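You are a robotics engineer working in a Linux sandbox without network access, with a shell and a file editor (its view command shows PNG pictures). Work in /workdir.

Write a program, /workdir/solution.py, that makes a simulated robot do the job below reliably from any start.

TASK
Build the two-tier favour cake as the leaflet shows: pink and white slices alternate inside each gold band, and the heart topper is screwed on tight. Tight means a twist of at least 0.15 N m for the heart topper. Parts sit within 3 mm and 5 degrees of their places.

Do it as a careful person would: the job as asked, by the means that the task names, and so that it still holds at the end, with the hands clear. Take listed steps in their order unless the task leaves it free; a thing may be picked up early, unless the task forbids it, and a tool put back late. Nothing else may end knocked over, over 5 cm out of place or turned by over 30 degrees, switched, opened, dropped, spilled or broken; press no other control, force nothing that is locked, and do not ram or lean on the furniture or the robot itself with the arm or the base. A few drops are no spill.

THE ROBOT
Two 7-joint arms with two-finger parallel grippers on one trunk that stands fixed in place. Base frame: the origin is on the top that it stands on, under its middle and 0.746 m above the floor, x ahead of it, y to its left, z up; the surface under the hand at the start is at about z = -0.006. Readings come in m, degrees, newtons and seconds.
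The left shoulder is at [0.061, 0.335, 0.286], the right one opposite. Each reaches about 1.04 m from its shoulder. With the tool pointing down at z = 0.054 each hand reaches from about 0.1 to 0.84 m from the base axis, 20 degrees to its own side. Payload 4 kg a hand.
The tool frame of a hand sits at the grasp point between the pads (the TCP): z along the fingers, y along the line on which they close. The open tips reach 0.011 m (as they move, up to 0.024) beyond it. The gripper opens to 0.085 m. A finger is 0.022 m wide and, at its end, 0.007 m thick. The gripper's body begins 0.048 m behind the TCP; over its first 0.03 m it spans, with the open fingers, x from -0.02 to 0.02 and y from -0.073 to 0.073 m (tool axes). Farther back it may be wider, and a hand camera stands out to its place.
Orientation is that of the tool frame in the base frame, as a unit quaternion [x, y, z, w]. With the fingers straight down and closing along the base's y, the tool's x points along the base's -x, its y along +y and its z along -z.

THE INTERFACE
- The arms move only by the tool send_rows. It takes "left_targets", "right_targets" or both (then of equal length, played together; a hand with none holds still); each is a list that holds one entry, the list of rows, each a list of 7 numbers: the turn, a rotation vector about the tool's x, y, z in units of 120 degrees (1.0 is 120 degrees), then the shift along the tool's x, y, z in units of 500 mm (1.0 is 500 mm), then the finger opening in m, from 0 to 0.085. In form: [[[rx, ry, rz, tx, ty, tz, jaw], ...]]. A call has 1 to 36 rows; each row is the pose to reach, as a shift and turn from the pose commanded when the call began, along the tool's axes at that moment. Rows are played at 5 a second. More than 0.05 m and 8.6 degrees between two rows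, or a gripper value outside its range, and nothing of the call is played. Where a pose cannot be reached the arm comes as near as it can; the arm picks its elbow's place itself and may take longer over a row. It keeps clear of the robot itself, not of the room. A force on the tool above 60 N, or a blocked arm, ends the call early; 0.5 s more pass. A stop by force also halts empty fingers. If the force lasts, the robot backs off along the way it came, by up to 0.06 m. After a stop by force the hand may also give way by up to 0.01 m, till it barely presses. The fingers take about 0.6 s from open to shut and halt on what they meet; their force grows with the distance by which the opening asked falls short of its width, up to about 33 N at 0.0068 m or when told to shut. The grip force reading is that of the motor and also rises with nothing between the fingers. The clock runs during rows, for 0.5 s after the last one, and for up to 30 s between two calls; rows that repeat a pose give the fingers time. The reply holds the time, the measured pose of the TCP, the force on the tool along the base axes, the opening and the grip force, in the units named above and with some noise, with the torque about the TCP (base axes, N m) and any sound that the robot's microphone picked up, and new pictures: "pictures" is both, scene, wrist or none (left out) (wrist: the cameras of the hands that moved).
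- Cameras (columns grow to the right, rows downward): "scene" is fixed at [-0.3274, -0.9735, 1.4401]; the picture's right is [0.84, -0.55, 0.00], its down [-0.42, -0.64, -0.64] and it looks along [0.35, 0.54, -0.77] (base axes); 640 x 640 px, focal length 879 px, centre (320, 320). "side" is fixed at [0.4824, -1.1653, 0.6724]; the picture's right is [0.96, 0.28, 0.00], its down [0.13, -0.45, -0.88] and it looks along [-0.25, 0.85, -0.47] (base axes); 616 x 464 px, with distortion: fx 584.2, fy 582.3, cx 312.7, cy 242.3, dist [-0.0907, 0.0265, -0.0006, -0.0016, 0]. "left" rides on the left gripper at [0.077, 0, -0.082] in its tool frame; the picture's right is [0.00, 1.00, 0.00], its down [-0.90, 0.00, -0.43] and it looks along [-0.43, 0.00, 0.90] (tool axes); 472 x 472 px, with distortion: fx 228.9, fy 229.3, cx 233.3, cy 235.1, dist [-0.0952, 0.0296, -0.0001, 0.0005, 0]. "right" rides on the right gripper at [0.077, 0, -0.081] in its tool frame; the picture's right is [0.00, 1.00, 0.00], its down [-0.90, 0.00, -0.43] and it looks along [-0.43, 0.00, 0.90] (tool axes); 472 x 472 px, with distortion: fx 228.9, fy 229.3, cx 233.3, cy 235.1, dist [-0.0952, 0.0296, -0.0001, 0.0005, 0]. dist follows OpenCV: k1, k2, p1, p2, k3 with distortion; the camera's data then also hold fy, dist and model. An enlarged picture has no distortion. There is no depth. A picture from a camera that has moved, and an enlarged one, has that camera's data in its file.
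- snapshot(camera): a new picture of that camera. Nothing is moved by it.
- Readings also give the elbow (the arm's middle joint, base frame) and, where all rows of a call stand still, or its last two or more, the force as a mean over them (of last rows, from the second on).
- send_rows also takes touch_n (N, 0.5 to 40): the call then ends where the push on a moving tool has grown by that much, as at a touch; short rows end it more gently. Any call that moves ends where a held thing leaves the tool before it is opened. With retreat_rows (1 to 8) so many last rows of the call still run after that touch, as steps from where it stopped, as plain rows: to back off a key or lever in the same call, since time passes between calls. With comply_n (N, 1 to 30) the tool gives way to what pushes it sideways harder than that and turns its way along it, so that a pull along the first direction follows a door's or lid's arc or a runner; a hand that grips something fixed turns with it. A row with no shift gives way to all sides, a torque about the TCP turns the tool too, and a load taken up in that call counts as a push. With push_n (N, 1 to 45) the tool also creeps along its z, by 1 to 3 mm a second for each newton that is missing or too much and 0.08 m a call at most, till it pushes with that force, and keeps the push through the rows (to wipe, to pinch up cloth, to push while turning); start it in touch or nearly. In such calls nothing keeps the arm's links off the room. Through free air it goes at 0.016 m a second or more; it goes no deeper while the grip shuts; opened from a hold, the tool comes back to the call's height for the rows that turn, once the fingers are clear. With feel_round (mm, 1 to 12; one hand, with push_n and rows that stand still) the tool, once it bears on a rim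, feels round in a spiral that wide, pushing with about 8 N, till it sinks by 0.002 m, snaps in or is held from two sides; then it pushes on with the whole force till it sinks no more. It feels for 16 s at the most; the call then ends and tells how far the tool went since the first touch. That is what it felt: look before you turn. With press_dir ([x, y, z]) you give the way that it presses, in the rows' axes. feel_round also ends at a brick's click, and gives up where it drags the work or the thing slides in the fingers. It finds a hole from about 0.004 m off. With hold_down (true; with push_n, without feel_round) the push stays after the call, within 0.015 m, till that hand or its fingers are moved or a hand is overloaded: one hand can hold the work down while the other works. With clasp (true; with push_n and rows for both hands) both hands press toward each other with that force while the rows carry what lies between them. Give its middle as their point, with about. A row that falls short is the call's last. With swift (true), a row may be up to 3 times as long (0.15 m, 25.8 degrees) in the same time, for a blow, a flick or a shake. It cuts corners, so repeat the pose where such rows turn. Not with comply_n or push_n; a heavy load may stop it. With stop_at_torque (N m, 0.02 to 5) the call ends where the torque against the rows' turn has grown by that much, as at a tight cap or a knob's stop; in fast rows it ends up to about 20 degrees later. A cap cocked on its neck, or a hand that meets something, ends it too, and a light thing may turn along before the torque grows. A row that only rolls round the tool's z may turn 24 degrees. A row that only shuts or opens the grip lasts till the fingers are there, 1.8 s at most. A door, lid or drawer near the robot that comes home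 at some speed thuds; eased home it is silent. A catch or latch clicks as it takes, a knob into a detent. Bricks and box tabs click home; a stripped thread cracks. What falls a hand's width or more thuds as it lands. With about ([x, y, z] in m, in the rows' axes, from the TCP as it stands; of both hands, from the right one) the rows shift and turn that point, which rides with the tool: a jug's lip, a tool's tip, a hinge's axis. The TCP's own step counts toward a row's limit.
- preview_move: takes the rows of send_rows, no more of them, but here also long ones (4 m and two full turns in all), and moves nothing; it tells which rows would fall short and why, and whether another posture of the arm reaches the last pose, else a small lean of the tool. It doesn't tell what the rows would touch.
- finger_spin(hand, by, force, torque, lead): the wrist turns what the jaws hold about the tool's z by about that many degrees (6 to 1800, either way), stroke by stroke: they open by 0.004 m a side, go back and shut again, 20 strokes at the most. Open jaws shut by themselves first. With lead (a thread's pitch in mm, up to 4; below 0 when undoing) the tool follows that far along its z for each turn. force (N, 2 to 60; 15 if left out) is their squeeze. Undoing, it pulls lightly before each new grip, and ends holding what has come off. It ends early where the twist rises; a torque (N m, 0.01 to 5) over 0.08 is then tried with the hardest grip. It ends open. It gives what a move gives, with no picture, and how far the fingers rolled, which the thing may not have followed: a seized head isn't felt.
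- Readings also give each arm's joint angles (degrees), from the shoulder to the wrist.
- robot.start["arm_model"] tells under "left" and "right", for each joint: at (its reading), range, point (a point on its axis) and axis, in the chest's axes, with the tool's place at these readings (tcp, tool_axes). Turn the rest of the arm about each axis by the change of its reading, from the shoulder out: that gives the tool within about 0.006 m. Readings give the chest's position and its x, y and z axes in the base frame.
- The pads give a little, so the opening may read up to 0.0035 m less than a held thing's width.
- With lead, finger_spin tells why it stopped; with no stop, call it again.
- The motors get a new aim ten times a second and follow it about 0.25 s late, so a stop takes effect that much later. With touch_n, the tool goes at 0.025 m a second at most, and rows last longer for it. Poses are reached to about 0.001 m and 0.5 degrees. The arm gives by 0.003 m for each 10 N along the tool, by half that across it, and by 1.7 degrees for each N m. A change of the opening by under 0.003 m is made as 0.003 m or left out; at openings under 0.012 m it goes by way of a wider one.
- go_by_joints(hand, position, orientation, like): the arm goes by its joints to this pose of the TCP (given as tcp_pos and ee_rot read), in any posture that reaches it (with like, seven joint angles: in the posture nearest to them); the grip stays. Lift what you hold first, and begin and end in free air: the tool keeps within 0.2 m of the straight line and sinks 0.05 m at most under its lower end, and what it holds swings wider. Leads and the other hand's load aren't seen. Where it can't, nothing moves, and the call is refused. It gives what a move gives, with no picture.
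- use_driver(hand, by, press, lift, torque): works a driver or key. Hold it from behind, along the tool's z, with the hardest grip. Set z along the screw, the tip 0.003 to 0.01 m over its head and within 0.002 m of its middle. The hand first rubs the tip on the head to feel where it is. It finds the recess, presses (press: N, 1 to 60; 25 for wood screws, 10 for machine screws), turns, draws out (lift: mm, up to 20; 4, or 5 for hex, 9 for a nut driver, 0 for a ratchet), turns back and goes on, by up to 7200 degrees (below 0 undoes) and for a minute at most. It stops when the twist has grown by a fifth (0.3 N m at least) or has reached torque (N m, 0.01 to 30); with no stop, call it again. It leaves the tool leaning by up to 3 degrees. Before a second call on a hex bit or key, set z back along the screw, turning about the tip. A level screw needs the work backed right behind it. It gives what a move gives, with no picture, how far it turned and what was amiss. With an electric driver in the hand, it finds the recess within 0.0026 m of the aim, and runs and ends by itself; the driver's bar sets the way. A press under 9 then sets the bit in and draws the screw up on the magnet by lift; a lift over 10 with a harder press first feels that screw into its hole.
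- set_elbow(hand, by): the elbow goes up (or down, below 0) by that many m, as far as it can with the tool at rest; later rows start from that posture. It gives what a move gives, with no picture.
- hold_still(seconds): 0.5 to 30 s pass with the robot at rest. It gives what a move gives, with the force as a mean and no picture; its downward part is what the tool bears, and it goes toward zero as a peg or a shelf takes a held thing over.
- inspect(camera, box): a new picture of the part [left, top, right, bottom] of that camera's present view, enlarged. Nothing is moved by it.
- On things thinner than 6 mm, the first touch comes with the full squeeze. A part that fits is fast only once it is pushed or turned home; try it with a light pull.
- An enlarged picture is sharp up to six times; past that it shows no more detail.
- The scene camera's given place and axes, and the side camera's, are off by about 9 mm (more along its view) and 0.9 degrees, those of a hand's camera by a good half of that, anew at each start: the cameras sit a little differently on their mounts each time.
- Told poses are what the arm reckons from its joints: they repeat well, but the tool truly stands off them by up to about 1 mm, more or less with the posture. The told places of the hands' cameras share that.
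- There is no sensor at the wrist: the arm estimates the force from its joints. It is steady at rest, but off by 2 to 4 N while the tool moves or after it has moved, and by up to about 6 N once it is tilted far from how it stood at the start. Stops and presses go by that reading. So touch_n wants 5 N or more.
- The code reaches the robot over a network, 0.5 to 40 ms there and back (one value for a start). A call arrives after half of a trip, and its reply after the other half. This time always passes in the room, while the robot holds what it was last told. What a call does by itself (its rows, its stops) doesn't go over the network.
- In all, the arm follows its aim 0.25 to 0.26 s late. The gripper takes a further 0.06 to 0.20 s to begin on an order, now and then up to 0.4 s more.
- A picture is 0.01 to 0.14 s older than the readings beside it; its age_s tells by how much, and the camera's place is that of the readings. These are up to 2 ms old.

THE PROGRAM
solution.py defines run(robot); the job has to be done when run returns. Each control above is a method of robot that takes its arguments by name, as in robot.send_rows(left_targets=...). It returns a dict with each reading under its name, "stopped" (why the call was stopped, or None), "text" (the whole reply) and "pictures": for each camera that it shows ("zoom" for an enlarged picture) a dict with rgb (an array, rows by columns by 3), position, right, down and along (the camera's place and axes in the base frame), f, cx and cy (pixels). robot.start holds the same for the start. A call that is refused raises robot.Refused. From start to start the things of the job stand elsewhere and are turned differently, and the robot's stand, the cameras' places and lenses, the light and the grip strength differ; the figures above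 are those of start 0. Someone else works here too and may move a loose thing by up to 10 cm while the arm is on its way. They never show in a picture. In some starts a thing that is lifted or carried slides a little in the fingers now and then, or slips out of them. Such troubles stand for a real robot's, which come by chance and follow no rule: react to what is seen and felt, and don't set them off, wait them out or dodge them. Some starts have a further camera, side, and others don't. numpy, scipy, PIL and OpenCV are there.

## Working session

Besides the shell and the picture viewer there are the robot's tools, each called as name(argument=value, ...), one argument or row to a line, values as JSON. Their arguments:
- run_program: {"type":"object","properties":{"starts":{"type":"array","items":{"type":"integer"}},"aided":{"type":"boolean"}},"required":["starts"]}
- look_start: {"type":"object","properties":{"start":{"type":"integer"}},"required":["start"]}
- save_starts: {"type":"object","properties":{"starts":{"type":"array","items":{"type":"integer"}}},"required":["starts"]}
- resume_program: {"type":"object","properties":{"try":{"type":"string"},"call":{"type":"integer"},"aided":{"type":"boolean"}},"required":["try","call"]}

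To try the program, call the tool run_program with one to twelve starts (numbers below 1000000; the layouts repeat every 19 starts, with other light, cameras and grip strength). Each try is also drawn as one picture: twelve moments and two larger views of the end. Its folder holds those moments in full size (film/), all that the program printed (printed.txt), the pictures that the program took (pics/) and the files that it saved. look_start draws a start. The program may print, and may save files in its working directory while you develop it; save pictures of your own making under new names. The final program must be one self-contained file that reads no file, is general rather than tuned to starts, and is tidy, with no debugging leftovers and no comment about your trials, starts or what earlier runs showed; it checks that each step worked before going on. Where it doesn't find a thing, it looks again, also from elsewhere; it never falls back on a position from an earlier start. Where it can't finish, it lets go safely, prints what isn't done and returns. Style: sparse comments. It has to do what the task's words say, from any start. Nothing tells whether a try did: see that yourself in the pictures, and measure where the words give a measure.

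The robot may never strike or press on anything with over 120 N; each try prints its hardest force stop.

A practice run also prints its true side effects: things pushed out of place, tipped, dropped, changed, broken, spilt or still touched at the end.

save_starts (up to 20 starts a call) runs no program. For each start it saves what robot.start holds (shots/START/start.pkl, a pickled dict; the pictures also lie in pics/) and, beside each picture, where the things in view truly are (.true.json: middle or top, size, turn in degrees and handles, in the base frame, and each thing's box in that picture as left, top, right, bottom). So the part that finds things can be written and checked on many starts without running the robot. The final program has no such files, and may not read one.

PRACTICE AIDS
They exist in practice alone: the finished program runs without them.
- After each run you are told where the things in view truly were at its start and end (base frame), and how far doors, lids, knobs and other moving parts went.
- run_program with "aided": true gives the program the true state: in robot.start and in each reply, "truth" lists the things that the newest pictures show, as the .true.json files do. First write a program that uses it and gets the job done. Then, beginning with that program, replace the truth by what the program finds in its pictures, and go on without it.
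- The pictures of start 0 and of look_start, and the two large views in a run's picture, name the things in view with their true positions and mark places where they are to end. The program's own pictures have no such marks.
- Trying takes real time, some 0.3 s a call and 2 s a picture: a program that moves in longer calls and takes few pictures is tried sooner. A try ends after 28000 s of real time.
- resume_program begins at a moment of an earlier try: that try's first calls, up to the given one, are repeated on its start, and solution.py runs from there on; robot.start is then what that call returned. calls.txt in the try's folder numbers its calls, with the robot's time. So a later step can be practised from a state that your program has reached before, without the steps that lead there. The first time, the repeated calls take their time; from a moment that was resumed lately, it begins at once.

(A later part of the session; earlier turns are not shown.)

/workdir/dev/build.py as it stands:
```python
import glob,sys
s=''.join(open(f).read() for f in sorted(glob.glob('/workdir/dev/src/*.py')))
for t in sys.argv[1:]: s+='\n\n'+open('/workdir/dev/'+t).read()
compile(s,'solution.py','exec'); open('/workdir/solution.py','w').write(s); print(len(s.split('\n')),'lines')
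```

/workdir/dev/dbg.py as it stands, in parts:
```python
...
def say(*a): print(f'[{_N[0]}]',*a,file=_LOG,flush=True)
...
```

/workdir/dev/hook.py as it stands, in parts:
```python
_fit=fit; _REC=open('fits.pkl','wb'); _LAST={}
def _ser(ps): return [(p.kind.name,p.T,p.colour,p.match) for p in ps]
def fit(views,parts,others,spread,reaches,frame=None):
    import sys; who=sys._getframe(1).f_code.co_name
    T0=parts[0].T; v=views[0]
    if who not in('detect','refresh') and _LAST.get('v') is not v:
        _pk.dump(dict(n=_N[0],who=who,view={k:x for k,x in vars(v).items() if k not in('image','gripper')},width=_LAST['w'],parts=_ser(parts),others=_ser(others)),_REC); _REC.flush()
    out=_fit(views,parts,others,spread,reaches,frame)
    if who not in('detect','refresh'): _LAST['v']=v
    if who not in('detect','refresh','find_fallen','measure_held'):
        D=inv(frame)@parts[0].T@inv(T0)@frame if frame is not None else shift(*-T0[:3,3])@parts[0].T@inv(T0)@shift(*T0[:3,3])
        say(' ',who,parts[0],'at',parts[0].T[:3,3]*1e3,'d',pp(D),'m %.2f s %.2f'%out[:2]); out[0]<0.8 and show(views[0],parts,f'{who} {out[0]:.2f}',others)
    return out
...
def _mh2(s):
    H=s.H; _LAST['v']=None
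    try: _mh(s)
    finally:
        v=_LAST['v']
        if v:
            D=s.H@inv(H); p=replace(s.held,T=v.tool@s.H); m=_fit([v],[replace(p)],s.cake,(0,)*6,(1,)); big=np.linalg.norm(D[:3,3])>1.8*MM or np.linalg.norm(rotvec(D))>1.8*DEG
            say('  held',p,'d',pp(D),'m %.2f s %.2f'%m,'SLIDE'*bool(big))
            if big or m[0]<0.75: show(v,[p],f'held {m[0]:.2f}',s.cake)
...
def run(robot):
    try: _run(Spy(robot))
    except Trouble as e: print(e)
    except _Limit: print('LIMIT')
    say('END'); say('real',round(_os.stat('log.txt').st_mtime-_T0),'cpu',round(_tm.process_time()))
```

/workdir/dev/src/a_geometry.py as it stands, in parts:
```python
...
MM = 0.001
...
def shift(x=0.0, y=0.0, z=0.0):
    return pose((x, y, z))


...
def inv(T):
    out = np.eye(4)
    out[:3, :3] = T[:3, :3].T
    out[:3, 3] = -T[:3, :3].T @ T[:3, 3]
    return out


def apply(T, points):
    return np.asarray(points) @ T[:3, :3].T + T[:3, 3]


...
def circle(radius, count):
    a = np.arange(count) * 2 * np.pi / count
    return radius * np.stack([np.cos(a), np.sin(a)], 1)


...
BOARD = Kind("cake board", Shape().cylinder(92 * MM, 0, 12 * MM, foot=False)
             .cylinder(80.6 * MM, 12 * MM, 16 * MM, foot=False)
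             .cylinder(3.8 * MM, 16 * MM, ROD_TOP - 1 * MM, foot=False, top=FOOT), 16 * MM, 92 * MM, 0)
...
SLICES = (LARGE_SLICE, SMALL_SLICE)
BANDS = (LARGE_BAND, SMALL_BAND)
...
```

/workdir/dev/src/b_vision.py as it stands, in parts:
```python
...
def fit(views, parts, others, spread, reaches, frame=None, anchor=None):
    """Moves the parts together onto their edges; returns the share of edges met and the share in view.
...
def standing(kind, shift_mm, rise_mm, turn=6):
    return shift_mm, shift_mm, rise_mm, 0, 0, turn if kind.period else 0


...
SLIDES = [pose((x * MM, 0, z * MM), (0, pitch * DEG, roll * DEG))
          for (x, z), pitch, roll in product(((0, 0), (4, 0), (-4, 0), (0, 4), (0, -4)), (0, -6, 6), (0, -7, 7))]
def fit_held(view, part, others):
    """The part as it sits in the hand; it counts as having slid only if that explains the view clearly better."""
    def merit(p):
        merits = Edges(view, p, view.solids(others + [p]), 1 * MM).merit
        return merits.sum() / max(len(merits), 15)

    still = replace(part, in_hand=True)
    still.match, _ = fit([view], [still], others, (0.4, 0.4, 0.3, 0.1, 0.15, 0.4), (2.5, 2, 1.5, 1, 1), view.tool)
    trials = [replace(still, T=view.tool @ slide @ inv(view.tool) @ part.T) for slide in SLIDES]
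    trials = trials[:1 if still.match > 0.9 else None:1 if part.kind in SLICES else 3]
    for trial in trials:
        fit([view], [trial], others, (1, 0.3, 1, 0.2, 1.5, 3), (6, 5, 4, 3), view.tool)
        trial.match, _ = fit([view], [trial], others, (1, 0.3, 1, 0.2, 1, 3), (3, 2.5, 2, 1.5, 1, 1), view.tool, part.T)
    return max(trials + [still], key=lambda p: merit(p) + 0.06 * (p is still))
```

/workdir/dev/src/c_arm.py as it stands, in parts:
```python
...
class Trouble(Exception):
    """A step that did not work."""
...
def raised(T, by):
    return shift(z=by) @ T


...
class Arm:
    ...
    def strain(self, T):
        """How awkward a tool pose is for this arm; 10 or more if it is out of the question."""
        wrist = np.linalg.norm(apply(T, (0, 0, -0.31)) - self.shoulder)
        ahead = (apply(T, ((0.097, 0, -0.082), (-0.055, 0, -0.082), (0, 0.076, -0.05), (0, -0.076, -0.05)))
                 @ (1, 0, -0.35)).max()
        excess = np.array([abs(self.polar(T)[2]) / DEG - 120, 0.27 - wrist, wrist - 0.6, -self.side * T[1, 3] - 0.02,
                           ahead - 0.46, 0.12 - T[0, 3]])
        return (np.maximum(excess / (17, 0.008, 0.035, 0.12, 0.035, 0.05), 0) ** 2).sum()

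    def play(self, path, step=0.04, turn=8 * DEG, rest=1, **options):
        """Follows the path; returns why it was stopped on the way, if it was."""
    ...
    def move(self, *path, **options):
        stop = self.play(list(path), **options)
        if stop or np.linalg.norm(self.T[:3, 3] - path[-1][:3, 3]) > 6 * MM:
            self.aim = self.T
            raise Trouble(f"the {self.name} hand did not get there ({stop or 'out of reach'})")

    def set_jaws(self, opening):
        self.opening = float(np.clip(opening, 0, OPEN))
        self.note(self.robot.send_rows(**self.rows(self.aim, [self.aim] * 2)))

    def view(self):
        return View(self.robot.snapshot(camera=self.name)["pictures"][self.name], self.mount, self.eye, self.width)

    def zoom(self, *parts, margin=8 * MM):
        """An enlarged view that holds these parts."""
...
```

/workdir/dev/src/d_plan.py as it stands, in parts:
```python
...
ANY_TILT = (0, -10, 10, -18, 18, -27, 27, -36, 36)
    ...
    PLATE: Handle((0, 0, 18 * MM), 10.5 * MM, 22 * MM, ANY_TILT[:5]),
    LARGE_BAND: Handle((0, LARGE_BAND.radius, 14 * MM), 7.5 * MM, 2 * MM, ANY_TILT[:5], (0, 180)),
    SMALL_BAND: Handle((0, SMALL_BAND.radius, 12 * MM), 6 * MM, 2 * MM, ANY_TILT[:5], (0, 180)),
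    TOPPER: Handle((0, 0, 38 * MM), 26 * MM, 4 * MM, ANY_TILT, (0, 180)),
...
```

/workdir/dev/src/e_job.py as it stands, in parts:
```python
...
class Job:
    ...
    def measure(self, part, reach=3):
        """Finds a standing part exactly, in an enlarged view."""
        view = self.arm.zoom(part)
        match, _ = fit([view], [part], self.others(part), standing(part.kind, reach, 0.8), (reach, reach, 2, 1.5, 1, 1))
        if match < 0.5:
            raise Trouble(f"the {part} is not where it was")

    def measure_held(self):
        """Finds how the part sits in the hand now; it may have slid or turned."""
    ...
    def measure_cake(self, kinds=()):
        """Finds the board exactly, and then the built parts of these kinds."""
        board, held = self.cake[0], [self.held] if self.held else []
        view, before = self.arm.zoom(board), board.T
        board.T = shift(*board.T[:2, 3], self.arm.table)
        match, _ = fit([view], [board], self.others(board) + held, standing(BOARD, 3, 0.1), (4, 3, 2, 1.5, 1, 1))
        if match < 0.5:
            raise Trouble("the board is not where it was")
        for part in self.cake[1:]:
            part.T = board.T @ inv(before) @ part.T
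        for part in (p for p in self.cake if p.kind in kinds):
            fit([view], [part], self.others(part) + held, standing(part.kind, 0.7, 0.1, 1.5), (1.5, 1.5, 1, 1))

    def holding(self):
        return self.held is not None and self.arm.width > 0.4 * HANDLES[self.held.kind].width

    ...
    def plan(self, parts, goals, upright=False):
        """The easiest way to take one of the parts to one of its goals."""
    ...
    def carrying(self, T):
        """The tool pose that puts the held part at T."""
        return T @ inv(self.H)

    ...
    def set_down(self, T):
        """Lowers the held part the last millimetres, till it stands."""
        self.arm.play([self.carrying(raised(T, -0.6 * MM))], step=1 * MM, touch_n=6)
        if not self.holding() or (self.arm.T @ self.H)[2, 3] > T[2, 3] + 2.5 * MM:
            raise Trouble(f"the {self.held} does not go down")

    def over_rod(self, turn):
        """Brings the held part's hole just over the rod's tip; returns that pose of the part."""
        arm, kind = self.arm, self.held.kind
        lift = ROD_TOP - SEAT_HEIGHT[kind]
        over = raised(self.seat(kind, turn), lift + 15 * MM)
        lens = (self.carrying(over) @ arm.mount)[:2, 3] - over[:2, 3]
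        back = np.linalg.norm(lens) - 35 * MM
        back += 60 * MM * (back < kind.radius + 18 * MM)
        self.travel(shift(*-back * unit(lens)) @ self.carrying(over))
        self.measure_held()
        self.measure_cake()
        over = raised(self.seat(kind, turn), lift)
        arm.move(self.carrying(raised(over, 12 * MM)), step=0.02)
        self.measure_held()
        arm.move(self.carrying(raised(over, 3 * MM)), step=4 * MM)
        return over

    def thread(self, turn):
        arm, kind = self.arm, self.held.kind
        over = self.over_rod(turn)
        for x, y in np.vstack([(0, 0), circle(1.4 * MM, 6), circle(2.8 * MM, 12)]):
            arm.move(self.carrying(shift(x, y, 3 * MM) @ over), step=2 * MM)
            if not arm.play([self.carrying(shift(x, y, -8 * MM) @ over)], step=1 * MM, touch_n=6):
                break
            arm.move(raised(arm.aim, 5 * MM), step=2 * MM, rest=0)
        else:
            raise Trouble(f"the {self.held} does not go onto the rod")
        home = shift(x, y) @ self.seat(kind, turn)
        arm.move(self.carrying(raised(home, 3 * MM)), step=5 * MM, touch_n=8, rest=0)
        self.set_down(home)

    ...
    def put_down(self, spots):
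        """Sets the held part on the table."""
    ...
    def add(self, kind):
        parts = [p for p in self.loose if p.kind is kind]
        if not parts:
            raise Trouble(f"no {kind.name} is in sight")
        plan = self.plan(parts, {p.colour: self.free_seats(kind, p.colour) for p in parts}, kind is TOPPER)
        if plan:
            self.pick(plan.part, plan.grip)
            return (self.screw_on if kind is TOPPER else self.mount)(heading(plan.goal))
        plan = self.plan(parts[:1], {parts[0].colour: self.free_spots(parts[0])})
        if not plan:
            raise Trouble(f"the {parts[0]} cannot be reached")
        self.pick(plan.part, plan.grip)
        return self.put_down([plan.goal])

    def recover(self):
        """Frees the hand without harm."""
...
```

```bash
cd /workdir/dev; python - <<'E'
v=open('src/b_vision.py').read()
v=v.replace("""    trials = [replace(still, T=view.tool @ slide @ inv(view.tool) @ part.T) for slide in SLIDES]
    trials = trials[:1 if still.match > 0.9 else None:1 if part.kind in SLICES else 3]
""","""    slides = SLIDES if part.kind in SLICES else SLIDES[::3]
    trials = [replace(still, T=view.tool @ slide @ inv(view.tool) @ part.T) for slide in slides]
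""")
open('src/b_vision.py','w').write(v)
c=open('src/c_arm.py').read()
a=c.index("        ahead = (apply"); b=c.index("        excess =")
c=c[:a]+'''        x, y, z = apply(T, ((0.097, 0, -0.082), (-0.055, 0, -0.082), (0, 0.076, -0.05), (0, -0.076, -0.05))).T
        ahead = (x - 0.35 * z - np.maximum(abs(y) - 0.3, 0)).max()  # toward the leaning leaflet
'''+c[b:]
c=c.replace('''    def set_jaws(''','''    def ease(self, goal, step, force):
        """Goes there gently, and on after a touch as long as that gains way; tells how much is left."""
        left = np.inf
        for _ in range(5):
            if not self.play([goal], step=step, touch_n=force):
                return 0.0
            left, before = np.linalg.norm(self.T[:3, 3] - goal[:3, 3]), left
            if left < 2 * MM or left > before - 1 * MM:
                break
        return left

    def set_jaws(''')
open('src/c_arm.py','w').write(c)
d=open('src/d_plan.py').read()
d=d.replace("6 * MM, 2 * MM, ANY_TILT[:5]","5 * MM, 2 * MM, ANY_TILT"); open('src/d_plan.py','w').write(d)
s=open('src/e_job.py').read()
s=s.replace("back = np.linalg.norm(lens) - 35 * MM","back = min(np.linalg.norm(lens) - 35 * MM, 42 * MM)")
s=s.replace("""        arm.move(self.carrying(raised(home, 3 * MM)), step=5 * MM, touch_n=8, rest=0)
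""","""        arm.ease(self.carrying(raised(home, 3 * MM)), 4 * MM, 8)
""")
s=s.replace("""        self.arm.play([self.carrying(raised(T, -0.6 * MM))], step=1 * MM, touch_n=6)
        if not self.holding() or (self.arm.T @ self.H)[2, 3] > T[2, 3] + 2.5 * MM:""","""        if self.arm.ease(self.carrying(raised(T, -0.6 * MM)), 1 * MM, 6) > 3 * MM or not self.holding():""")
s=s.replace("""        if match < 0.5:
            raise Trouble(f"the {part} is not where it was")""","""        if match < 0.5:
            if part in self.loose:
                self.loose.remove(part)
            raise Trouble(f"the {part} is not where it was")""")
a=s.index("        view, before = self.arm.zoom(board)"); b=s.index("        for part in (p for p in self.cake if p.kind in kinds)")
s=s[:a]+'''        view, best = self.arm.zoom(board), replace(board, match=0.0)
        for offset in np.vstack([(0, 0), circle(7 * MM, 6), circle(14 * MM, 12)]):
            trial = replace(board, T=shift(*board.T[:2, 3] + offset, self.arm.table))
            others = [replace(p, T=shift(*offset) @ p.T) for p in self.cake[1:]] + self.loose + held
            trial.match, _ = fit([view], [trial], others, standing(BOARD, 3, 0.1), (4, 4, 3, 2, 1.5, 1, 1))
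            if trial.match > best.match + 0.1:
                best = trial
            if best.match > 0.7:
                break
        if best.match < 0.5:
            raise Trouble("the board is not where it was")
        moved = best.T @ inv(board.T)
        for part in self.cake:
            part.T = moved @ part.T
'''+s[b:]
s=s.replace("""        return self.put_down([plan.goal])
""","""        self.put_down([plan.goal])
        raise Trouble(f"the {plan.part} needs another grip")
""")
open('src/e_job.py','w').write(s)
h=open('hook.py').read()
h=h.replace("'find_fallen','measure_held'","'find_fallen','fit_held'").replace("who=who,","who=who.replace('fit_held','measure_held'),")
h=h.replace("m=_fit([v],[replace(p)],s.cake,","m=_fit([v],[replace(p)],s.cake if p.kind in BANDS else [],")
open('hook.py','w').write(h)
E
python build.py dbg.py hook.py; OMP_NUM_THREADS=1 timeout 500 python t4.py 6 9 2>&1 | tail -12 | cut -c1-200
```

```text
1358 lines
6 left 11 q 0.97 eye [-0.1  0.1  8. ] [ 6.8  5.6 -2.3] tab 0.0 err [-0.   0.2] [0.3 0.3] ['sbag 1.00', 'sslp 0.90', 'htor 0.86']
6 right 11 q 0.88 eye [ 2.1  2.8 -6.5] [1.6 1.2 2.9] tab -0.7 err [0.2 0.6] [0.4 0.4] ['lbag 0.96', 'lslp 0.90']
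    diff {'white small slice': -1}
9 left 11 q 0.99 eye [-2.2  4.1 -0.8] [-0.6 -4.3 -5.7] tab -0.5 err [-0.2 -0.2] [0.4 0.6] ['lbag 1.00', 'sbag 1.00', 'htor 0.93', 'sslw 0.87', 'sslw 0.87', 'sslw 0.76']
9 right 12 q 0.84 eye [-2.2  4.4  2.3] [ 3.8 -6.3 -3.4] tab 0.2 err [ 0.3 -0.2] [0.2 0.4] ['lslp 0.88']
    diff {}
```

run_program(
  starts=[1,3,6,9],
)

```text
start 1: the program crashed; ended at 93 s after 38 calls; force stops 0; side effects: cake pillar long is still touched; picture: runs/015_start1/film.png
truly, at the start (base frame, m): cake board middle [0.291, -0.052, 0.071], turned -80.0 degrees; long white pillar middle [0.528, -0.391, 0.027], turned -106.0 degrees; large gold band middle [0.457, -0.244, 0.004], turned -79.0 degrees; silver tier plate middle [0.436, 0.099, 0.006], turned -79.0 degrees; short pink pillar middle [0.287, -0.434, 0.012], turned -54.0 degrees; small gold band middle [0.472, -0.265, 0.003], turned -78.0 degrees; large pink cake slice middle [0.13, 0.077, 0.023], turned -57.0 degrees; large white cake slice middle [0.166, 0.287, 0.023], turned -76.0 degrees; large pink cake slice middle [0.15, 0.187, 0.023], turned -83.0 degrees; large white cake slice middle [0.308, 0.112, 0.023], turned -84.0 degrees; large pink cake slice middle [0.265, 0.306, 0.023], turned -81.0 degrees; large white cake slice middle [0.285, 0.217, 0.023], turned -89.0 degrees; large pink cake slice middle [0.387, 0.21, 0.023], turned -78.0 degrees; large white cake slice middle [0.366, 0.309, 0.023], turned -67.0 degrees; small pink cake slice middle [0.121, -0.18, 0.018], turned -106.0 degrees; small white cake slice middle [0.261, -0.221, 0.018], turned -85.0 degrees
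truly, at the end (base frame, m): cake board middle [0.291, -0.052, 0.071], turned -80.0 degrees; long white pillar middle [0.528, -0.391, 0.058], turned -106.0 degrees; large gold band middle [0.457, -0.244, 0.004], turned -79.0 degrees; silver tier plate middle [0.436, 0.099, 0.006], turned -79.0 degrees; short pink pillar middle [0.287, -0.434, 0.012], turned -54.0 degrees; small gold band middle [0.472, -0.265, 0.003], turned -78.0 degrees; large pink cake slice middle [0.13, 0.077, 0.023], turned -57.0 degrees; large white cake slice middle [0.166, 0.287, 0.023], turned -76.0 degrees; large pink cake slice middle [0.15, 0.187, 0.023], turned -83.0 degrees; large white cake slice middle [0.308, 0.112, 0.023], turned -84.0 degrees; large pink cake slice middle [0.265, 0.306, 0.023], turned -81.0 degrees; large white cake slice middle [0.285, 0.217, 0.023], turned -89.0 degrees; large pink cake slice middle [0.387, 0.21, 0.023], turned -78.0 degrees; large white cake slice middle [0.366, 0.309, 0.023], turned -67.0 degrees; small pink cake slice middle [0.121, -0.18, 0.018], turned -106.0 degrees; small white cake slice middle [0.261, -0.221, 0.018], turned -85.0 degrees
Traceback (most recent call last):
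  File "solution.py", line 1354, in run
    try: _run(Spy(robot))
         ~~~~^^^^^^^^^^^^
  File "solution.py", line 1258, in run
    Job(robot).build()
    ~~~~~~~~~~~~~~~~^^
  File "solution.py", line 1239, in build
    self.finish()
    ~~~~~~~~~~~^^
  File "solution.py", line 1250, in finish
    self.add(kind)
    ~~~~~~~~^^^^^^
  File "solution.py", line 1326, in g
    r=f(self,*a,**k); after(self,r,*a,**k); return r
  File "solution.py", line 1218, in add
    self.pick(plan.part, plan.grip)
    ~~~~~~~~~^^^^^^^^^^^^^^^^^^^^^^
  File "solution.py", line 1099, in pick
    self.measure_held()
    ~~~~~~~~~~~~~~~~~^^
  File "solution.py", line 1313, in _mh2
    try: _mh(s)
         ~~~^^^
  File "solution.py", line 953, in measure_held
    best = fit_held(view, replace(part, T=view.tool @ self.H), self.cake if part.kind in BANDS else [])
  File "solution.py", line 638, in fit_held
    trial.match, _ = fit([view], [trial], others, (1, 0.3, 1, 0.2, 1, 3), (3, 2.5, 2, 1.5, 1, 1), view.tool, part.T)
                     ~~~^^^^^^^^^^^^^^^^^^^^^^^^^^^^^^^^^^^^^^^^^^^^^^^^^^^^^^^^^^^^^^^^^^^^^^^^^^^^^^^^^^^^^^^^^^^^
TypeError: fit() takes from 5 to 6 positional arguments but 7 were given

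start 3: the program crashed; ended at 97 s after 39 calls; force stops 0; side effects: cake pillar long is still touched; picture: runs/015_start3/film.png
truly, at the start (base frame, m): cake board middle [0.279, 0.075, 0.068], turned -100.0 degrees; long white pillar middle [0.335, -0.258, 0.024], turned -107.0 degrees; large gold band middle [0.389, -0.15, 0.001], turned -98.0 degrees; silver tier plate middle [0.468, 0.167, 0.002], turned -98.0 degrees; short pink pillar middle [0.137, -0.254, 0.009], turned -127.0 degrees; small gold band middle [0.382, -0.165, 0.0], turned -106.0 degrees; large pink cake slice middle [0.127, 0.204, 0.02], turned -101.0 degrees; large white cake slice middle [0.269, 0.423, 0.02], turned -68.0 degrees; large pink cake slice middle [0.202, 0.32, 0.02], turned -132.0 degrees; large white cake slice middle [0.319, 0.219, 0.02], turned -86.0 degrees; large pink cake slice middle [0.377, 0.417, 0.02], turned -92.0 degrees; large white cake slice middle [0.335, 0.314, 0.02], turned -74.0 degrees; large pink cake slice middle [0.45, 0.296, 0.02], turned -84.0 degrees; large white cake slice middle [0.495, 0.376, 0.02], turned -94.0 degrees; small pink cake slice middle [0.077, -0.102, 0.015], turned -102.0 degrees; small white cake slice middle [0.092, 0.028, 0.015], turned -104.0 degrees
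truly, at the end (base frame, m): cake board middle [0.279, 0.075, 0.068], turned -100.0 degrees; long white pillar middle [0.336, -0.258, 0.054], turned -107.0 degrees; large gold band middle [0.389, -0.15, 0.001], turned -98.0 degrees; silver tier plate middle [0.468, 0.167, 0.002], turned -98.0 degrees; short pink pillar middle [0.137, -0.254, 0.009], turned -127.0 degrees; small gold band middle [0.382, -0.165, 0.0], turned -106.0 degrees; large pink cake slice middle [0.127, 0.204, 0.02], turned -101.0 degrees; large white cake slice middle [0.269, 0.423, 0.02], turned -68.0 degrees; large pink cake slice middle [0.202, 0.32, 0.02], turned -132.0 degrees; large white cake slice middle [0.319, 0.219, 0.02], turned -86.0 degrees; large pink cake slice middle [0.377, 0.417, 0.02], turned -92.0 degrees; large white cake slice middle [0.335, 0.314, 0.02], turned -74.0 degrees; large pink cake slice middle [0.45, 0.296, 0.02], turned -84.0 degrees; large white cake slice middle [0.495, 0.376, 0.02], turned -94.0 degrees; small pink cake slice middle [0.077, -0.102, 0.015], turned -102.0 degrees; small white cake slice middle [0.092, 0.028, 0.015], turned -104.0 degrees
Traceback (most recent call last):
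  File "solution.py", line 1354, in run
    try: _run(Spy(robot))
         ~~~~^^^^^^^^^^^^
  File "solution.py", line 1258, in run
    Job(robot).build()
    ~~~~~~~~~~~~~~~~^^
  File "solution.py", line 1239, in build
    self.finish()
    ~~~~~~~~~~~^^
  File "solution.py", line 1250, in finish
    self.add(kind)
    ~~~~~~~~^^^^^^
  File "solution.py", line 1326, in g
    r=f(self,*a,**k); after(self,r,*a,**k); return r
  File "solution.py", line 1218, in add
    self.pick(plan.part, plan.grip)
    ~~~~~~~~~^^^^^^^^^^^^^^^^^^^^^^
  File "solution.py", line 1099, in pick
    self.measure_held()
    ~~~~~~~~~~~~~~~~~^^
  File "solution.py", line 1313, in _mh2
    try: _mh(s)
         ~~~^^^
  File "solution.py", line 953, in measure_held
    best = fit_held(view, replace(part, T=view.tool @ self.H), self.cake if part.kind in BANDS else [])
  File "solution.py", line 638, in fit_held
    trial.match, _ = fit([view], [trial], others, (1, 0.3, 1, 0.2, 1, 3), (3, 2.5, 2, 1.5, 1, 1), view.tool, part.T)
                     ~~~^^^^^^^^^^^^^^^^^^^^^^^^^^^^^^^^^^^^^^^^^^^^^^^^^^^^^^^^^^^^^^^^^^^^^^^^^^^^^^^^^^^^^^^^^^^^
TypeError: fit() takes from 5 to 6 positional arguments but 7 were given

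start 6: the program crashed; ended at 97 s after 39 calls; force stops 0; side effects: cake pillar long is still touched; picture: runs/015_start6/film.png
truly, at the start (base frame, m): cake board middle [0.286, 0.047, 0.073], turned -100.0 degrees; long white pillar middle [0.287, -0.355, 0.03], turned -65.0 degrees; large gold band middle [0.379, -0.188, 0.007], turned -100.0 degrees; silver tier plate middle [0.472, 0.103, 0.008], turned -102.0 degrees; short pink pillar middle [0.154, -0.339, 0.015], turned -76.0 degrees; small gold band middle [0.363, -0.204, 0.006], turned -92.0 degrees; large pink cake slice middle [0.22, 0.202, 0.026], turned -102.0 degrees; large white cake slice middle [0.188, 0.419, 0.026], turned -77.0 degrees; large pink cake slice middle [0.263, 0.314, 0.026], turned -100.0 degrees; large white cake slice middle [0.36, 0.186, 0.026], turned -105.0 degrees; large pink cake slice middle [0.385, 0.395, 0.026], turned -67.0 degrees; large white cake slice middle [0.348, 0.274, 0.026], turned -102.0 degrees; large pink cake slice middle [0.448, 0.259, 0.026], turned -109.0 degrees; large white cake slice middle [0.496, 0.348, 0.026], turned -126.0 degrees; small pink cake slice middle [0.185, -0.154, 0.021], turned -101.0 degrees; small white cake slice middle [0.098, 0.037, 0.021], turned -64.0 degrees
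truly, at the end (base frame, m): cake board middle [0.286, 0.047, 0.073], turned -100.0 degrees; long white pillar middle [0.286, -0.355, 0.06], turned -66.0 degrees; large gold band middle [0.379, -0.188, 0.007], turned -100.0 degrees; silver tier plate middle [0.472, 0.103, 0.008], turned -102.0 degrees; short pink pillar middle [0.154, -0.339, 0.015], turned -76.0 degrees; small gold band middle [0.363, -0.204, 0.006], turned -92.0 degrees; large pink cake slice middle [0.22, 0.202, 0.026], turned -102.0 degrees; large white cake slice middle [0.188, 0.419, 0.026], turned -77.0 degrees; large pink cake slice middle [0.263, 0.314, 0.026], turned -100.0 degrees; large white cake slice middle [0.36, 0.186, 0.026], turned -105.0 degrees; large pink cake slice middle [0.385, 0.395, 0.026], turned -67.0 degrees; large white cake slice middle [0.348, 0.274, 0.026], turned -102.0 degrees; large pink cake slice middle [0.448, 0.259, 0.026], turned -109.0 degrees; large white cake slice middle [0.496, 0.348, 0.026], turned -126.0 degrees; small pink cake slice middle [0.185, -0.154, 0.021], turned -101.0 degrees; small white cake slice middle [0.098, 0.037, 0.021], turned -64.0 degrees
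Traceback (most recent call last):
  File "solution.py", line 1354, in run
    try: _run(Spy(robot))
         ~~~~^^^^^^^^^^^^
  File "solution.py", line 1258, in run
    Job(robot).build()
    ~~~~~~~~~~~~~~~~^^
  File "solution.py", line 1239, in build
    self.finish()
    ~~~~~~~~~~~^^
  File "solution.py", line 1250, in finish
    self.add(kind)
    ~~~~~~~~^^^^^^
  File "solution.py", line 1326, in g
    r=f(self,*a,**k); after(self,r,*a,**k); return r
  File "solution.py", line 1218, in add
    self.pick(plan.part, plan.grip)
    ~~~~~~~~~^^^^^^^^^^^^^^^^^^^^^^
  File "solution.py", line 1099, in pick
    self.measure_held()
    ~~~~~~~~~~~~~~~~~^^
  File "solution.py", line 1313, in _mh2
    try: _mh(s)
         ~~~^^^
  File "solution.py", line 953, in measure_held
    best = fit_held(view, replace(part, T=view.tool @ self.H), self.cake if part.kind in BANDS else [])
  File "solution.py", line 638, in fit_held
    trial.match, _ = fit([view], [trial], others, (1, 0.3, 1, 0.2, 1, 3), (3, 2.5, 2, 1.5, 1, 1), view.tool, part.T)
                     ~~~^^^^^^^^^^^^^^^^^^^^^^^^^^^^^^^^^^^^^^^^^^^^^^^^^^^^^^^^^^^^^^^^^^^^^^^^^^^^^^^^^^^^^^^^^^^^
TypeError: fit() takes from 5 to 6 positional arguments but 7 were given

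start 9: the program crashed; ended at 97 s after 38 calls; force stops 0; side effects: cake pillar long is still touched; picture: runs/015_start9/film.png
truly, at the start (base frame, m): cake board middle [0.26, 0.06, 0.073], turned -95.0 degrees; long white pillar middle [0.357, -0.286, 0.03], turned -109.0 degrees; large gold band middle [0.396, -0.157, 0.007], turned -94.0 degrees; silver tier plate middle [0.439, 0.062, 0.008], turned -94.0 degrees; short pink pillar middle [0.298, -0.341, 0.015], turned -98.0 degrees; small gold band middle [0.383, -0.173, 0.006], turned -101.0 degrees; large pink cake slice middle [0.112, 0.168, 0.026], turned -76.0 degrees; large white cake slice middle [0.177, 0.436, 0.026], turned -69.0 degrees; large pink cake slice middle [0.221, 0.244, 0.026], turned -72.0 degrees; large white cake slice middle [0.426, 0.199, 0.026], turned -106.0 degrees; large pink cake slice middle [0.306, 0.426, 0.026], turned -86.0 degrees; large white cake slice middle [0.291, 0.338, 0.026], turned -88.0 degrees; large pink cake slice middle [0.426, 0.283, 0.026], turned -96.0 degrees; large white cake slice middle [0.395, 0.401, 0.026], turned -101.0 degrees; small pink cake slice middle [0.134, -0.126, 0.021], turned -99.0 degrees; small white cake slice middle [0.106, 0.025, 0.021], turned -67.0 degrees
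truly, at the end (base frame, m): cake board middle [0.26, 0.06, 0.073], turned -95.0 degrees; long white pillar middle [0.357, -0.286, 0.059], turned -109.0 degrees; large gold band middle [0.396, -0.157, 0.007], turned -94.0 degrees; silver tier plate middle [0.439, 0.062, 0.008], turned -94.0 degrees; short pink pillar middle [0.298, -0.341, 0.015], turned -98.0 degrees; small gold band middle [0.383, -0.173, 0.006], turned -101.0 degrees; large pink cake slice middle [0.112, 0.168, 0.026], turned -76.0 degrees; large white cake slice middle [0.177, 0.436, 0.026], turned -69.0 degrees; large pink cake slice middle [0.221, 0.244, 0.026], turned -72.0 degrees; large white cake slice middle [0.426, 0.199, 0.026], turned -106.0 degrees; large pink cake slice middle [0.306, 0.426, 0.026], turned -86.0 degrees; large white cake slice middle [0.291, 0.338, 0.026], turned -88.0 degrees; large pink cake slice middle [0.426, 0.283, 0.026], turned -96.0 degrees; large white cake slice middle [0.395, 0.401, 0.026], turned -101.0 degrees; small pink cake slice middle [0.134, -0.126, 0.021], turned -99.0 degrees; small white cake slice middle [0.106, 0.025, 0.021], turned -67.0 degrees
Traceback (most recent call last):
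  File "solution.py", line 1354, in run
    try: _run(Spy(robot))
         ~~~~^^^^^^^^^^^^
  File "solution.py", line 1258, in run
    Job(robot).build()
    ~~~~~~~~~~~~~~~~^^
  File "solution.py", line 1239, in build
    self.finish()
    ~~~~~~~~~~~^^
  File "solution.py", line 1250, in finish
    self.add(kind)
    ~~~~~~~~^^^^^^
  File "solution.py", line 1326, in g
    r=f(self,*a,**k); after(self,r,*a,**k); return r
  File "solution.py", line 1218, in add
    self.pick(plan.part, plan.grip)
    ~~~~~~~~~^^^^^^^^^^^^^^^^^^^^^^
  File "solution.py", line 1099, in pick
    self.measure_held()
    ~~~~~~~~~~~~~~~~~^^
  File "solution.py", line 1313, in _mh2
    try: _mh(s)
         ~~~^^^
  File "solution.py", line 953, in measure_held
    best = fit_held(view, replace(part, T=view.tool @ self.H), self.cake if part.kind in BANDS else [])
  File "solution.py", line 638, in fit_held
    trial.match, _ = fit([view], [trial], others, (1, 0.3, 1, 0.2, 1, 3), (3, 2.5, 2, 1.5, 1, 1), view.tool, part.T)
                     ~~~^^^^^^^^^^^^^^^^^^^^^^^^^^^^^^^^^^^^^^^^^^^^^^^^^^^^^^^^^^^^^^^^^^^^^^^^^^^^^^^^^^^^^^^^^^^^
TypeError: fit() takes from 5 to 6 positional arguments but 7 were given
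```

```bash
cd /workdir/dev; python - <<'E'
h=open('hook.py').read()
h=h.replace("def fit(views,parts,others,spread,reaches,frame=None):","def fit(views,parts,others,spread,reaches,frame=None,*more):").replace("out=_fit(views,parts,others,spread,reaches,frame)","out=_fit(views,parts,others,spread,reaches,frame,*more)")
h=h.replace("    except _Limit: print('LIMIT')","    except _Limit: print('LIMIT')\n    except Exception as e:\n        import traceback; say('CRASH',traceback.format_exc()[-900:]); print('CRASH',repr(e)[:100])")
open('hook.py','w').write(h)
E
cat > lg.sh <<'E'
#!/bin/bash
# lg.sh run [from to]: digest, or the log between two calls
if [ -n "$2" ]; then awk -F'[][]' -v a=$2 -v b=$3 '$2>=a&&$2<=b' /workdir/runs/$1/log.txt | grep -v STOP | sed 's/  */ /g; s/-0\. /0 /g; s/\. / /g' | cut -c1-${W:-130}; exit; fi
for d in /workdir/runs/$1*; do echo "== $(basename $d) $(grep STATE $d/log.txt | tail -1) $(tail -1 $d/log.txt)"; grep -E "TROUBLE|SLIDE|NO PLAN|TEXT|CRASH|lacking \[\(|CHECK" $d/log.txt | sed 's/  */ /g; s/the force on the tool changed.*/touch/; s/; the commanded.*//' | cut -c1-130 | head -${H:-12}; done
E
chmod +x lg.sh; python build.py dbg.py hook.py
```

```text
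1360 lines
```

run_program(
  starts=[1],
)

```text
start 1: the program ran to its end; ended at 572 s after 389 calls; force stops 0; side effects: slice large is still touched; picture: runs/016_start1/film.png
truly, at the start (base frame, m): cake board middle [0.291, -0.052, 0.071], turned -80.0 degrees; long white pillar middle [0.528, -0.391, 0.027], turned -106.0 degrees; large gold band middle [0.457, -0.244, 0.004], turned -79.0 degrees; silver tier plate middle [0.436, 0.099, 0.006], turned -79.0 degrees; short pink pillar middle [0.287, -0.434, 0.012], turned -54.0 degrees; small gold band middle [0.472, -0.265, 0.003], turned -78.0 degrees; large pink cake slice middle [0.13, 0.077, 0.023], turned -57.0 degrees; large white cake slice middle [0.166, 0.287, 0.023], turned -76.0 degrees; large pink cake slice middle [0.15, 0.187, 0.023], turned -83.0 degrees; large white cake slice middle [0.308, 0.112, 0.023], turned -84.0 degrees; large pink cake slice middle [0.265, 0.306, 0.023], turned -81.0 degrees; large white cake slice middle [0.285, 0.217, 0.023], turned -89.0 degrees; large pink cake slice middle [0.387, 0.21, 0.023], turned -78.0 degrees; large white cake slice middle [0.366, 0.309, 0.023], turned -67.0 degrees; small pink cake slice middle [0.121, -0.18, 0.018], turned -106.0 degrees; small white cake slice middle [0.261, -0.221, 0.018], turned -85.0 degrees
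truly, at the end (base frame, m): cake board middle [0.291, -0.052, 0.071], turned -80.0 degrees; long white pillar middle [0.291, -0.051, 0.044], turned 15.0 degrees; large gold band middle [0.291, -0.051, 0.018], turned -79.0 degrees; silver tier plate middle [0.436, 0.099, 0.006], turned -79.0 degrees; short pink pillar middle [0.287, -0.434, 0.012], turned -54.0 degrees; small gold band middle [0.472, -0.263, 0.003], turned -78.0 degrees; large pink cake slice middle [0.338, -0.052, 0.04], turned -90.0 degrees; large white cake slice middle [0.278, 0.113, 0.178], turned 2.0 degrees; large pink cake slice middle [0.291, -0.099, 0.04], turned 180.0 degrees; large white cake slice middle [0.258, -0.085, 0.04], turned 135.0 degrees; large pink cake slice middle [0.291, -0.005, 0.04], turned 0.0 degrees; large white cake slice middle [0.325, -0.018, 0.04], turned -45.0 degrees; large pink cake slice middle [0.244, -0.052, 0.04], turned 90.0 degrees; large white cake slice middle [0.324, -0.084, 0.04], turned -135.0 degrees; small pink cake slice middle [0.121, -0.18, 0.018], turned -106.0 degrees; small white cake slice middle [0.261, -0.221, 0.018], turned -85.0 degrees
the left hand did not get there (out of reach)
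```

```bash
cd /workdir/dev; ./lg.sh 016; n=$(grep STATE ../runs/016_start1/log.txt | tail -1 | awk '{print $3}'); W=170 ./lg.sh 016_start1 $n $((n+75)) | head -48
```

```text
== 016_start1 [223] STATE 223 11 10 [389] real 613 cpu 49
[235] TEXT left hand out of reach, approached as far as the arm can: row 16 (row 16: joint 4 at its end (1 is at the shoulder); sh
[235] TROUBLE the left hand did not get there (out of reach)
[237] TEXT left hand out of reach, approached as far as the arm can: row 3 (row 3: joint 4 at its end (1 is at the shoulder); shor
[237] TROUBLE the left hand did not get there (out of reach)
[239] TEXT left hand out of reach, approached as far as the arm can: row 4 (row 4: joint 4 at its end (1 is at the shoulder); shor
[239] TROUBLE the left hand did not get there (out of reach)
[260] TEXT left hand out of reach, approached as far as the arm can: row 14 (row 14: joint 4 at its end (1 is at the shoulder); sh
[260] TROUBLE the left hand did not get there (out of reach)
[262] TEXT left hand out of reach, approached as far as the arm can: row 4 (row 4: joint 4 at its end (1 is at the shoulder); shor
[262] TROUBLE the left hand did not get there (out of reach)
[264] TEXT left hand out of reach, approached as far as the arm can: row 4 (row 4: joint 4 at its end (1 is at the shoulder); shor
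[264] TROUBLE the left hand did not get there (out of reach)
[223] measure pink large slice at [ 290.3 -106.6 11.4] d [ 0.2 -1.1 -0.3] [ 0 0 -0.5] m 0.96 s 0.91
[223] STATE 223 11 10
[225] PLAN white large slice left from [172.2 288.2] to [252 -13.5 11.7] 135 facing -160 tilt 36 strain 0.3 0.1 [ 47.8 52.8 -46.6 73.5 42.8 87.2 13.5]
[228] measure white large slice at [172.5 288.3 -6 ] d [ 0.3 0.1 -0.7] [ 0 0 0.] m 1.00 s 0.66
[230] measure white large slice at [172.6 288.4 -5.9] d [0 0.2 0 ] [0 0 0.] m 1.00 s 0.55
[231] guarded False err [-0.4 -0.3 0.2] [ 0.3 -1.4 2.7]
[232] jaws 0.0 17.8 21.3 [ 0.5 -1.6 2.8]
[234] held white large slice d [ 0.3 -0.5 -0.2] [0 0 0.2] m 1.00 s 0.49 
[235] TEXT left hand out of reach, approached as far as the arm can: row 16 (row 16: joint 4 at its end (1 is at the shoulder); short by 0.006 m and 2.0 degrees)
[235] TROUBLE the left hand did not get there (out of reach)
[237] TEXT left hand out of reach, approached as far as the arm can: row 3 (row 3: joint 4 at its end (1 is at the shoulder); short by 0.003 m and 1.0 degrees)
[237] TROUBLE the left hand did not get there (out of reach)
[239] TEXT left hand out of reach, approached as far as the arm can: row 4 (row 4: joint 4 at its end (1 is at the shoulder); short by 0.013 m and 4.0 degrees)
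[239] TROUBLE the left hand did not get there (out of reach)
[243] held white large slice d [0 0 0.] [ 0 0 -0.] m 1.00 s 0.49 
[244] guarded False err [-0.3 -0.9 -0.7] [-0.3 -1.3 4.2]
[245] guarded False err [ 0.3 -0.3 0.5] [-0.9 -0.3 7 ]
[246] jaws 22.8 23.1 0.0 [ 0.4 -1.8 2.6]
[250] PLAN white large slice left from [200 280.] to [252 -13.5 11.7] 135 facing -160 tilt 36 strain 0.0 0.1 [-68.5 79.5 -99.7 133 42.3 75.1 69.1]
[253] measure white large slice at [200.1 280 -6 ] d [ 0.1 0 -0.7] [ 0 0 0.] m 1.00 s 0.73
[255] measure white large slice at [200.2 279.7 -5.9] d [ 0.1 -0.3 0.1] [0 0 -0.] m 1.00 s 0.55
[256] guarded False err [ 0.3 -0.2 -0.5] [0.5 0.1 2.6]
[257] jaws 0.0 17.8 21.5 [ 0.6 -0.2 2.6]
[259] held white large slice d [ 0.2 -0.8 0.1] [0 0 0.4] m 1.00 s 0.53 
[260] TEXT left hand out of reach, approached as far as the arm can: row 14 (row 14: joint 4 at its end (1 is at the shoulder); short by 0.007 m and 2.0 degrees)
[260] TROUBLE the left hand did not get there (out of reach)
[262] TEXT left hand out of reach, approached as far as the arm can: row 4 (row 4: joint 4 at its end (1 is at the shoulder); short by 0.014 m and 4.0 degrees)
[262] TROUBLE the left hand did not get there (out of reach)
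[264] TEXT left hand out of reach, approached as far as the arm can: row 4 (row 4: joint 4 at its end (1 is at the shoulder); short by 0.013 m and 4.0 degrees)
[264] TROUBLE the left hand did not get there (out of reach)
[268] held white large slice d [-0.1 0 0.1] [ 0 0 -0.] m 1.00 s 0.53 
[269] guarded False err [ 0.2 -0.4 0.1] [ 1.4 -0.4 1.9]
[270] guarded False err [ 0.3 -0.1 0.5] [-0.4 -0.9 5.9]
[271] jaws 22.8 23.1 0.1 [-0.9 -0.2 3.6]
[275] PLAN white large slice left from [200 280.] to [252 -13.5 11.7] 135 facing -160 tilt 36 strain 0.0 0.1 [-68.8 77.7 -98.6 133.2 41.8 73.9 69.8]
[278] measure white large slice at [200.2 280.1 -6 ] d [ 0.2 0.1 -0.7] [ 0 0 0.3] m 1.00 s 0.70
[280] measure white large slice at [200.2 280.1 -6 ] d [0 0 -0.1] [ 0 0 -0.] m 1.00 s 0.56
[281] guarded False err [0 0.2 0.3] [ 0.3 -1.1 4 ]
[282] jaws 0.0 17.8 21.4 [ 0.5 -1.2 3.9]
[284] held white large slice d [ 0.1 -0.2 -0.1] [0 0 0.2] m 1.00 s 0.49 
[285] TEXT left hand out of reach, approached as far as the arm can: row 14 (row 14: joint 4 at its end (1 is at the shoulder); short by 0.007 m and 2.0 degrees)
[285] TROUBLE the left hand did not get there (out of reach)
[287] TEXT left hand out of reach, approached as far as the arm can: row 3 (row 3: joint 4 at its end (1 is at the shoulder); short by 0.003 m and 1.0 degrees)
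[287] TROUBLE the left hand did not get there (out of reach)
[289] TEXT left hand out of reach, approached as far as the arm can: row 4 (row 4: joint 4 at its end (1 is at the shoulder); short by 0.014 m and 4.0 degrees)
[289] TROUBLE the left hand did not get there (out of reach)
[293] held white large slice d [0 0 0.] [0 0 0.] m 1.00 s 0.49 
[294] guarded False err [ 0.3 -0.4 0 ] [-0.9 -1.6 3.2]
```

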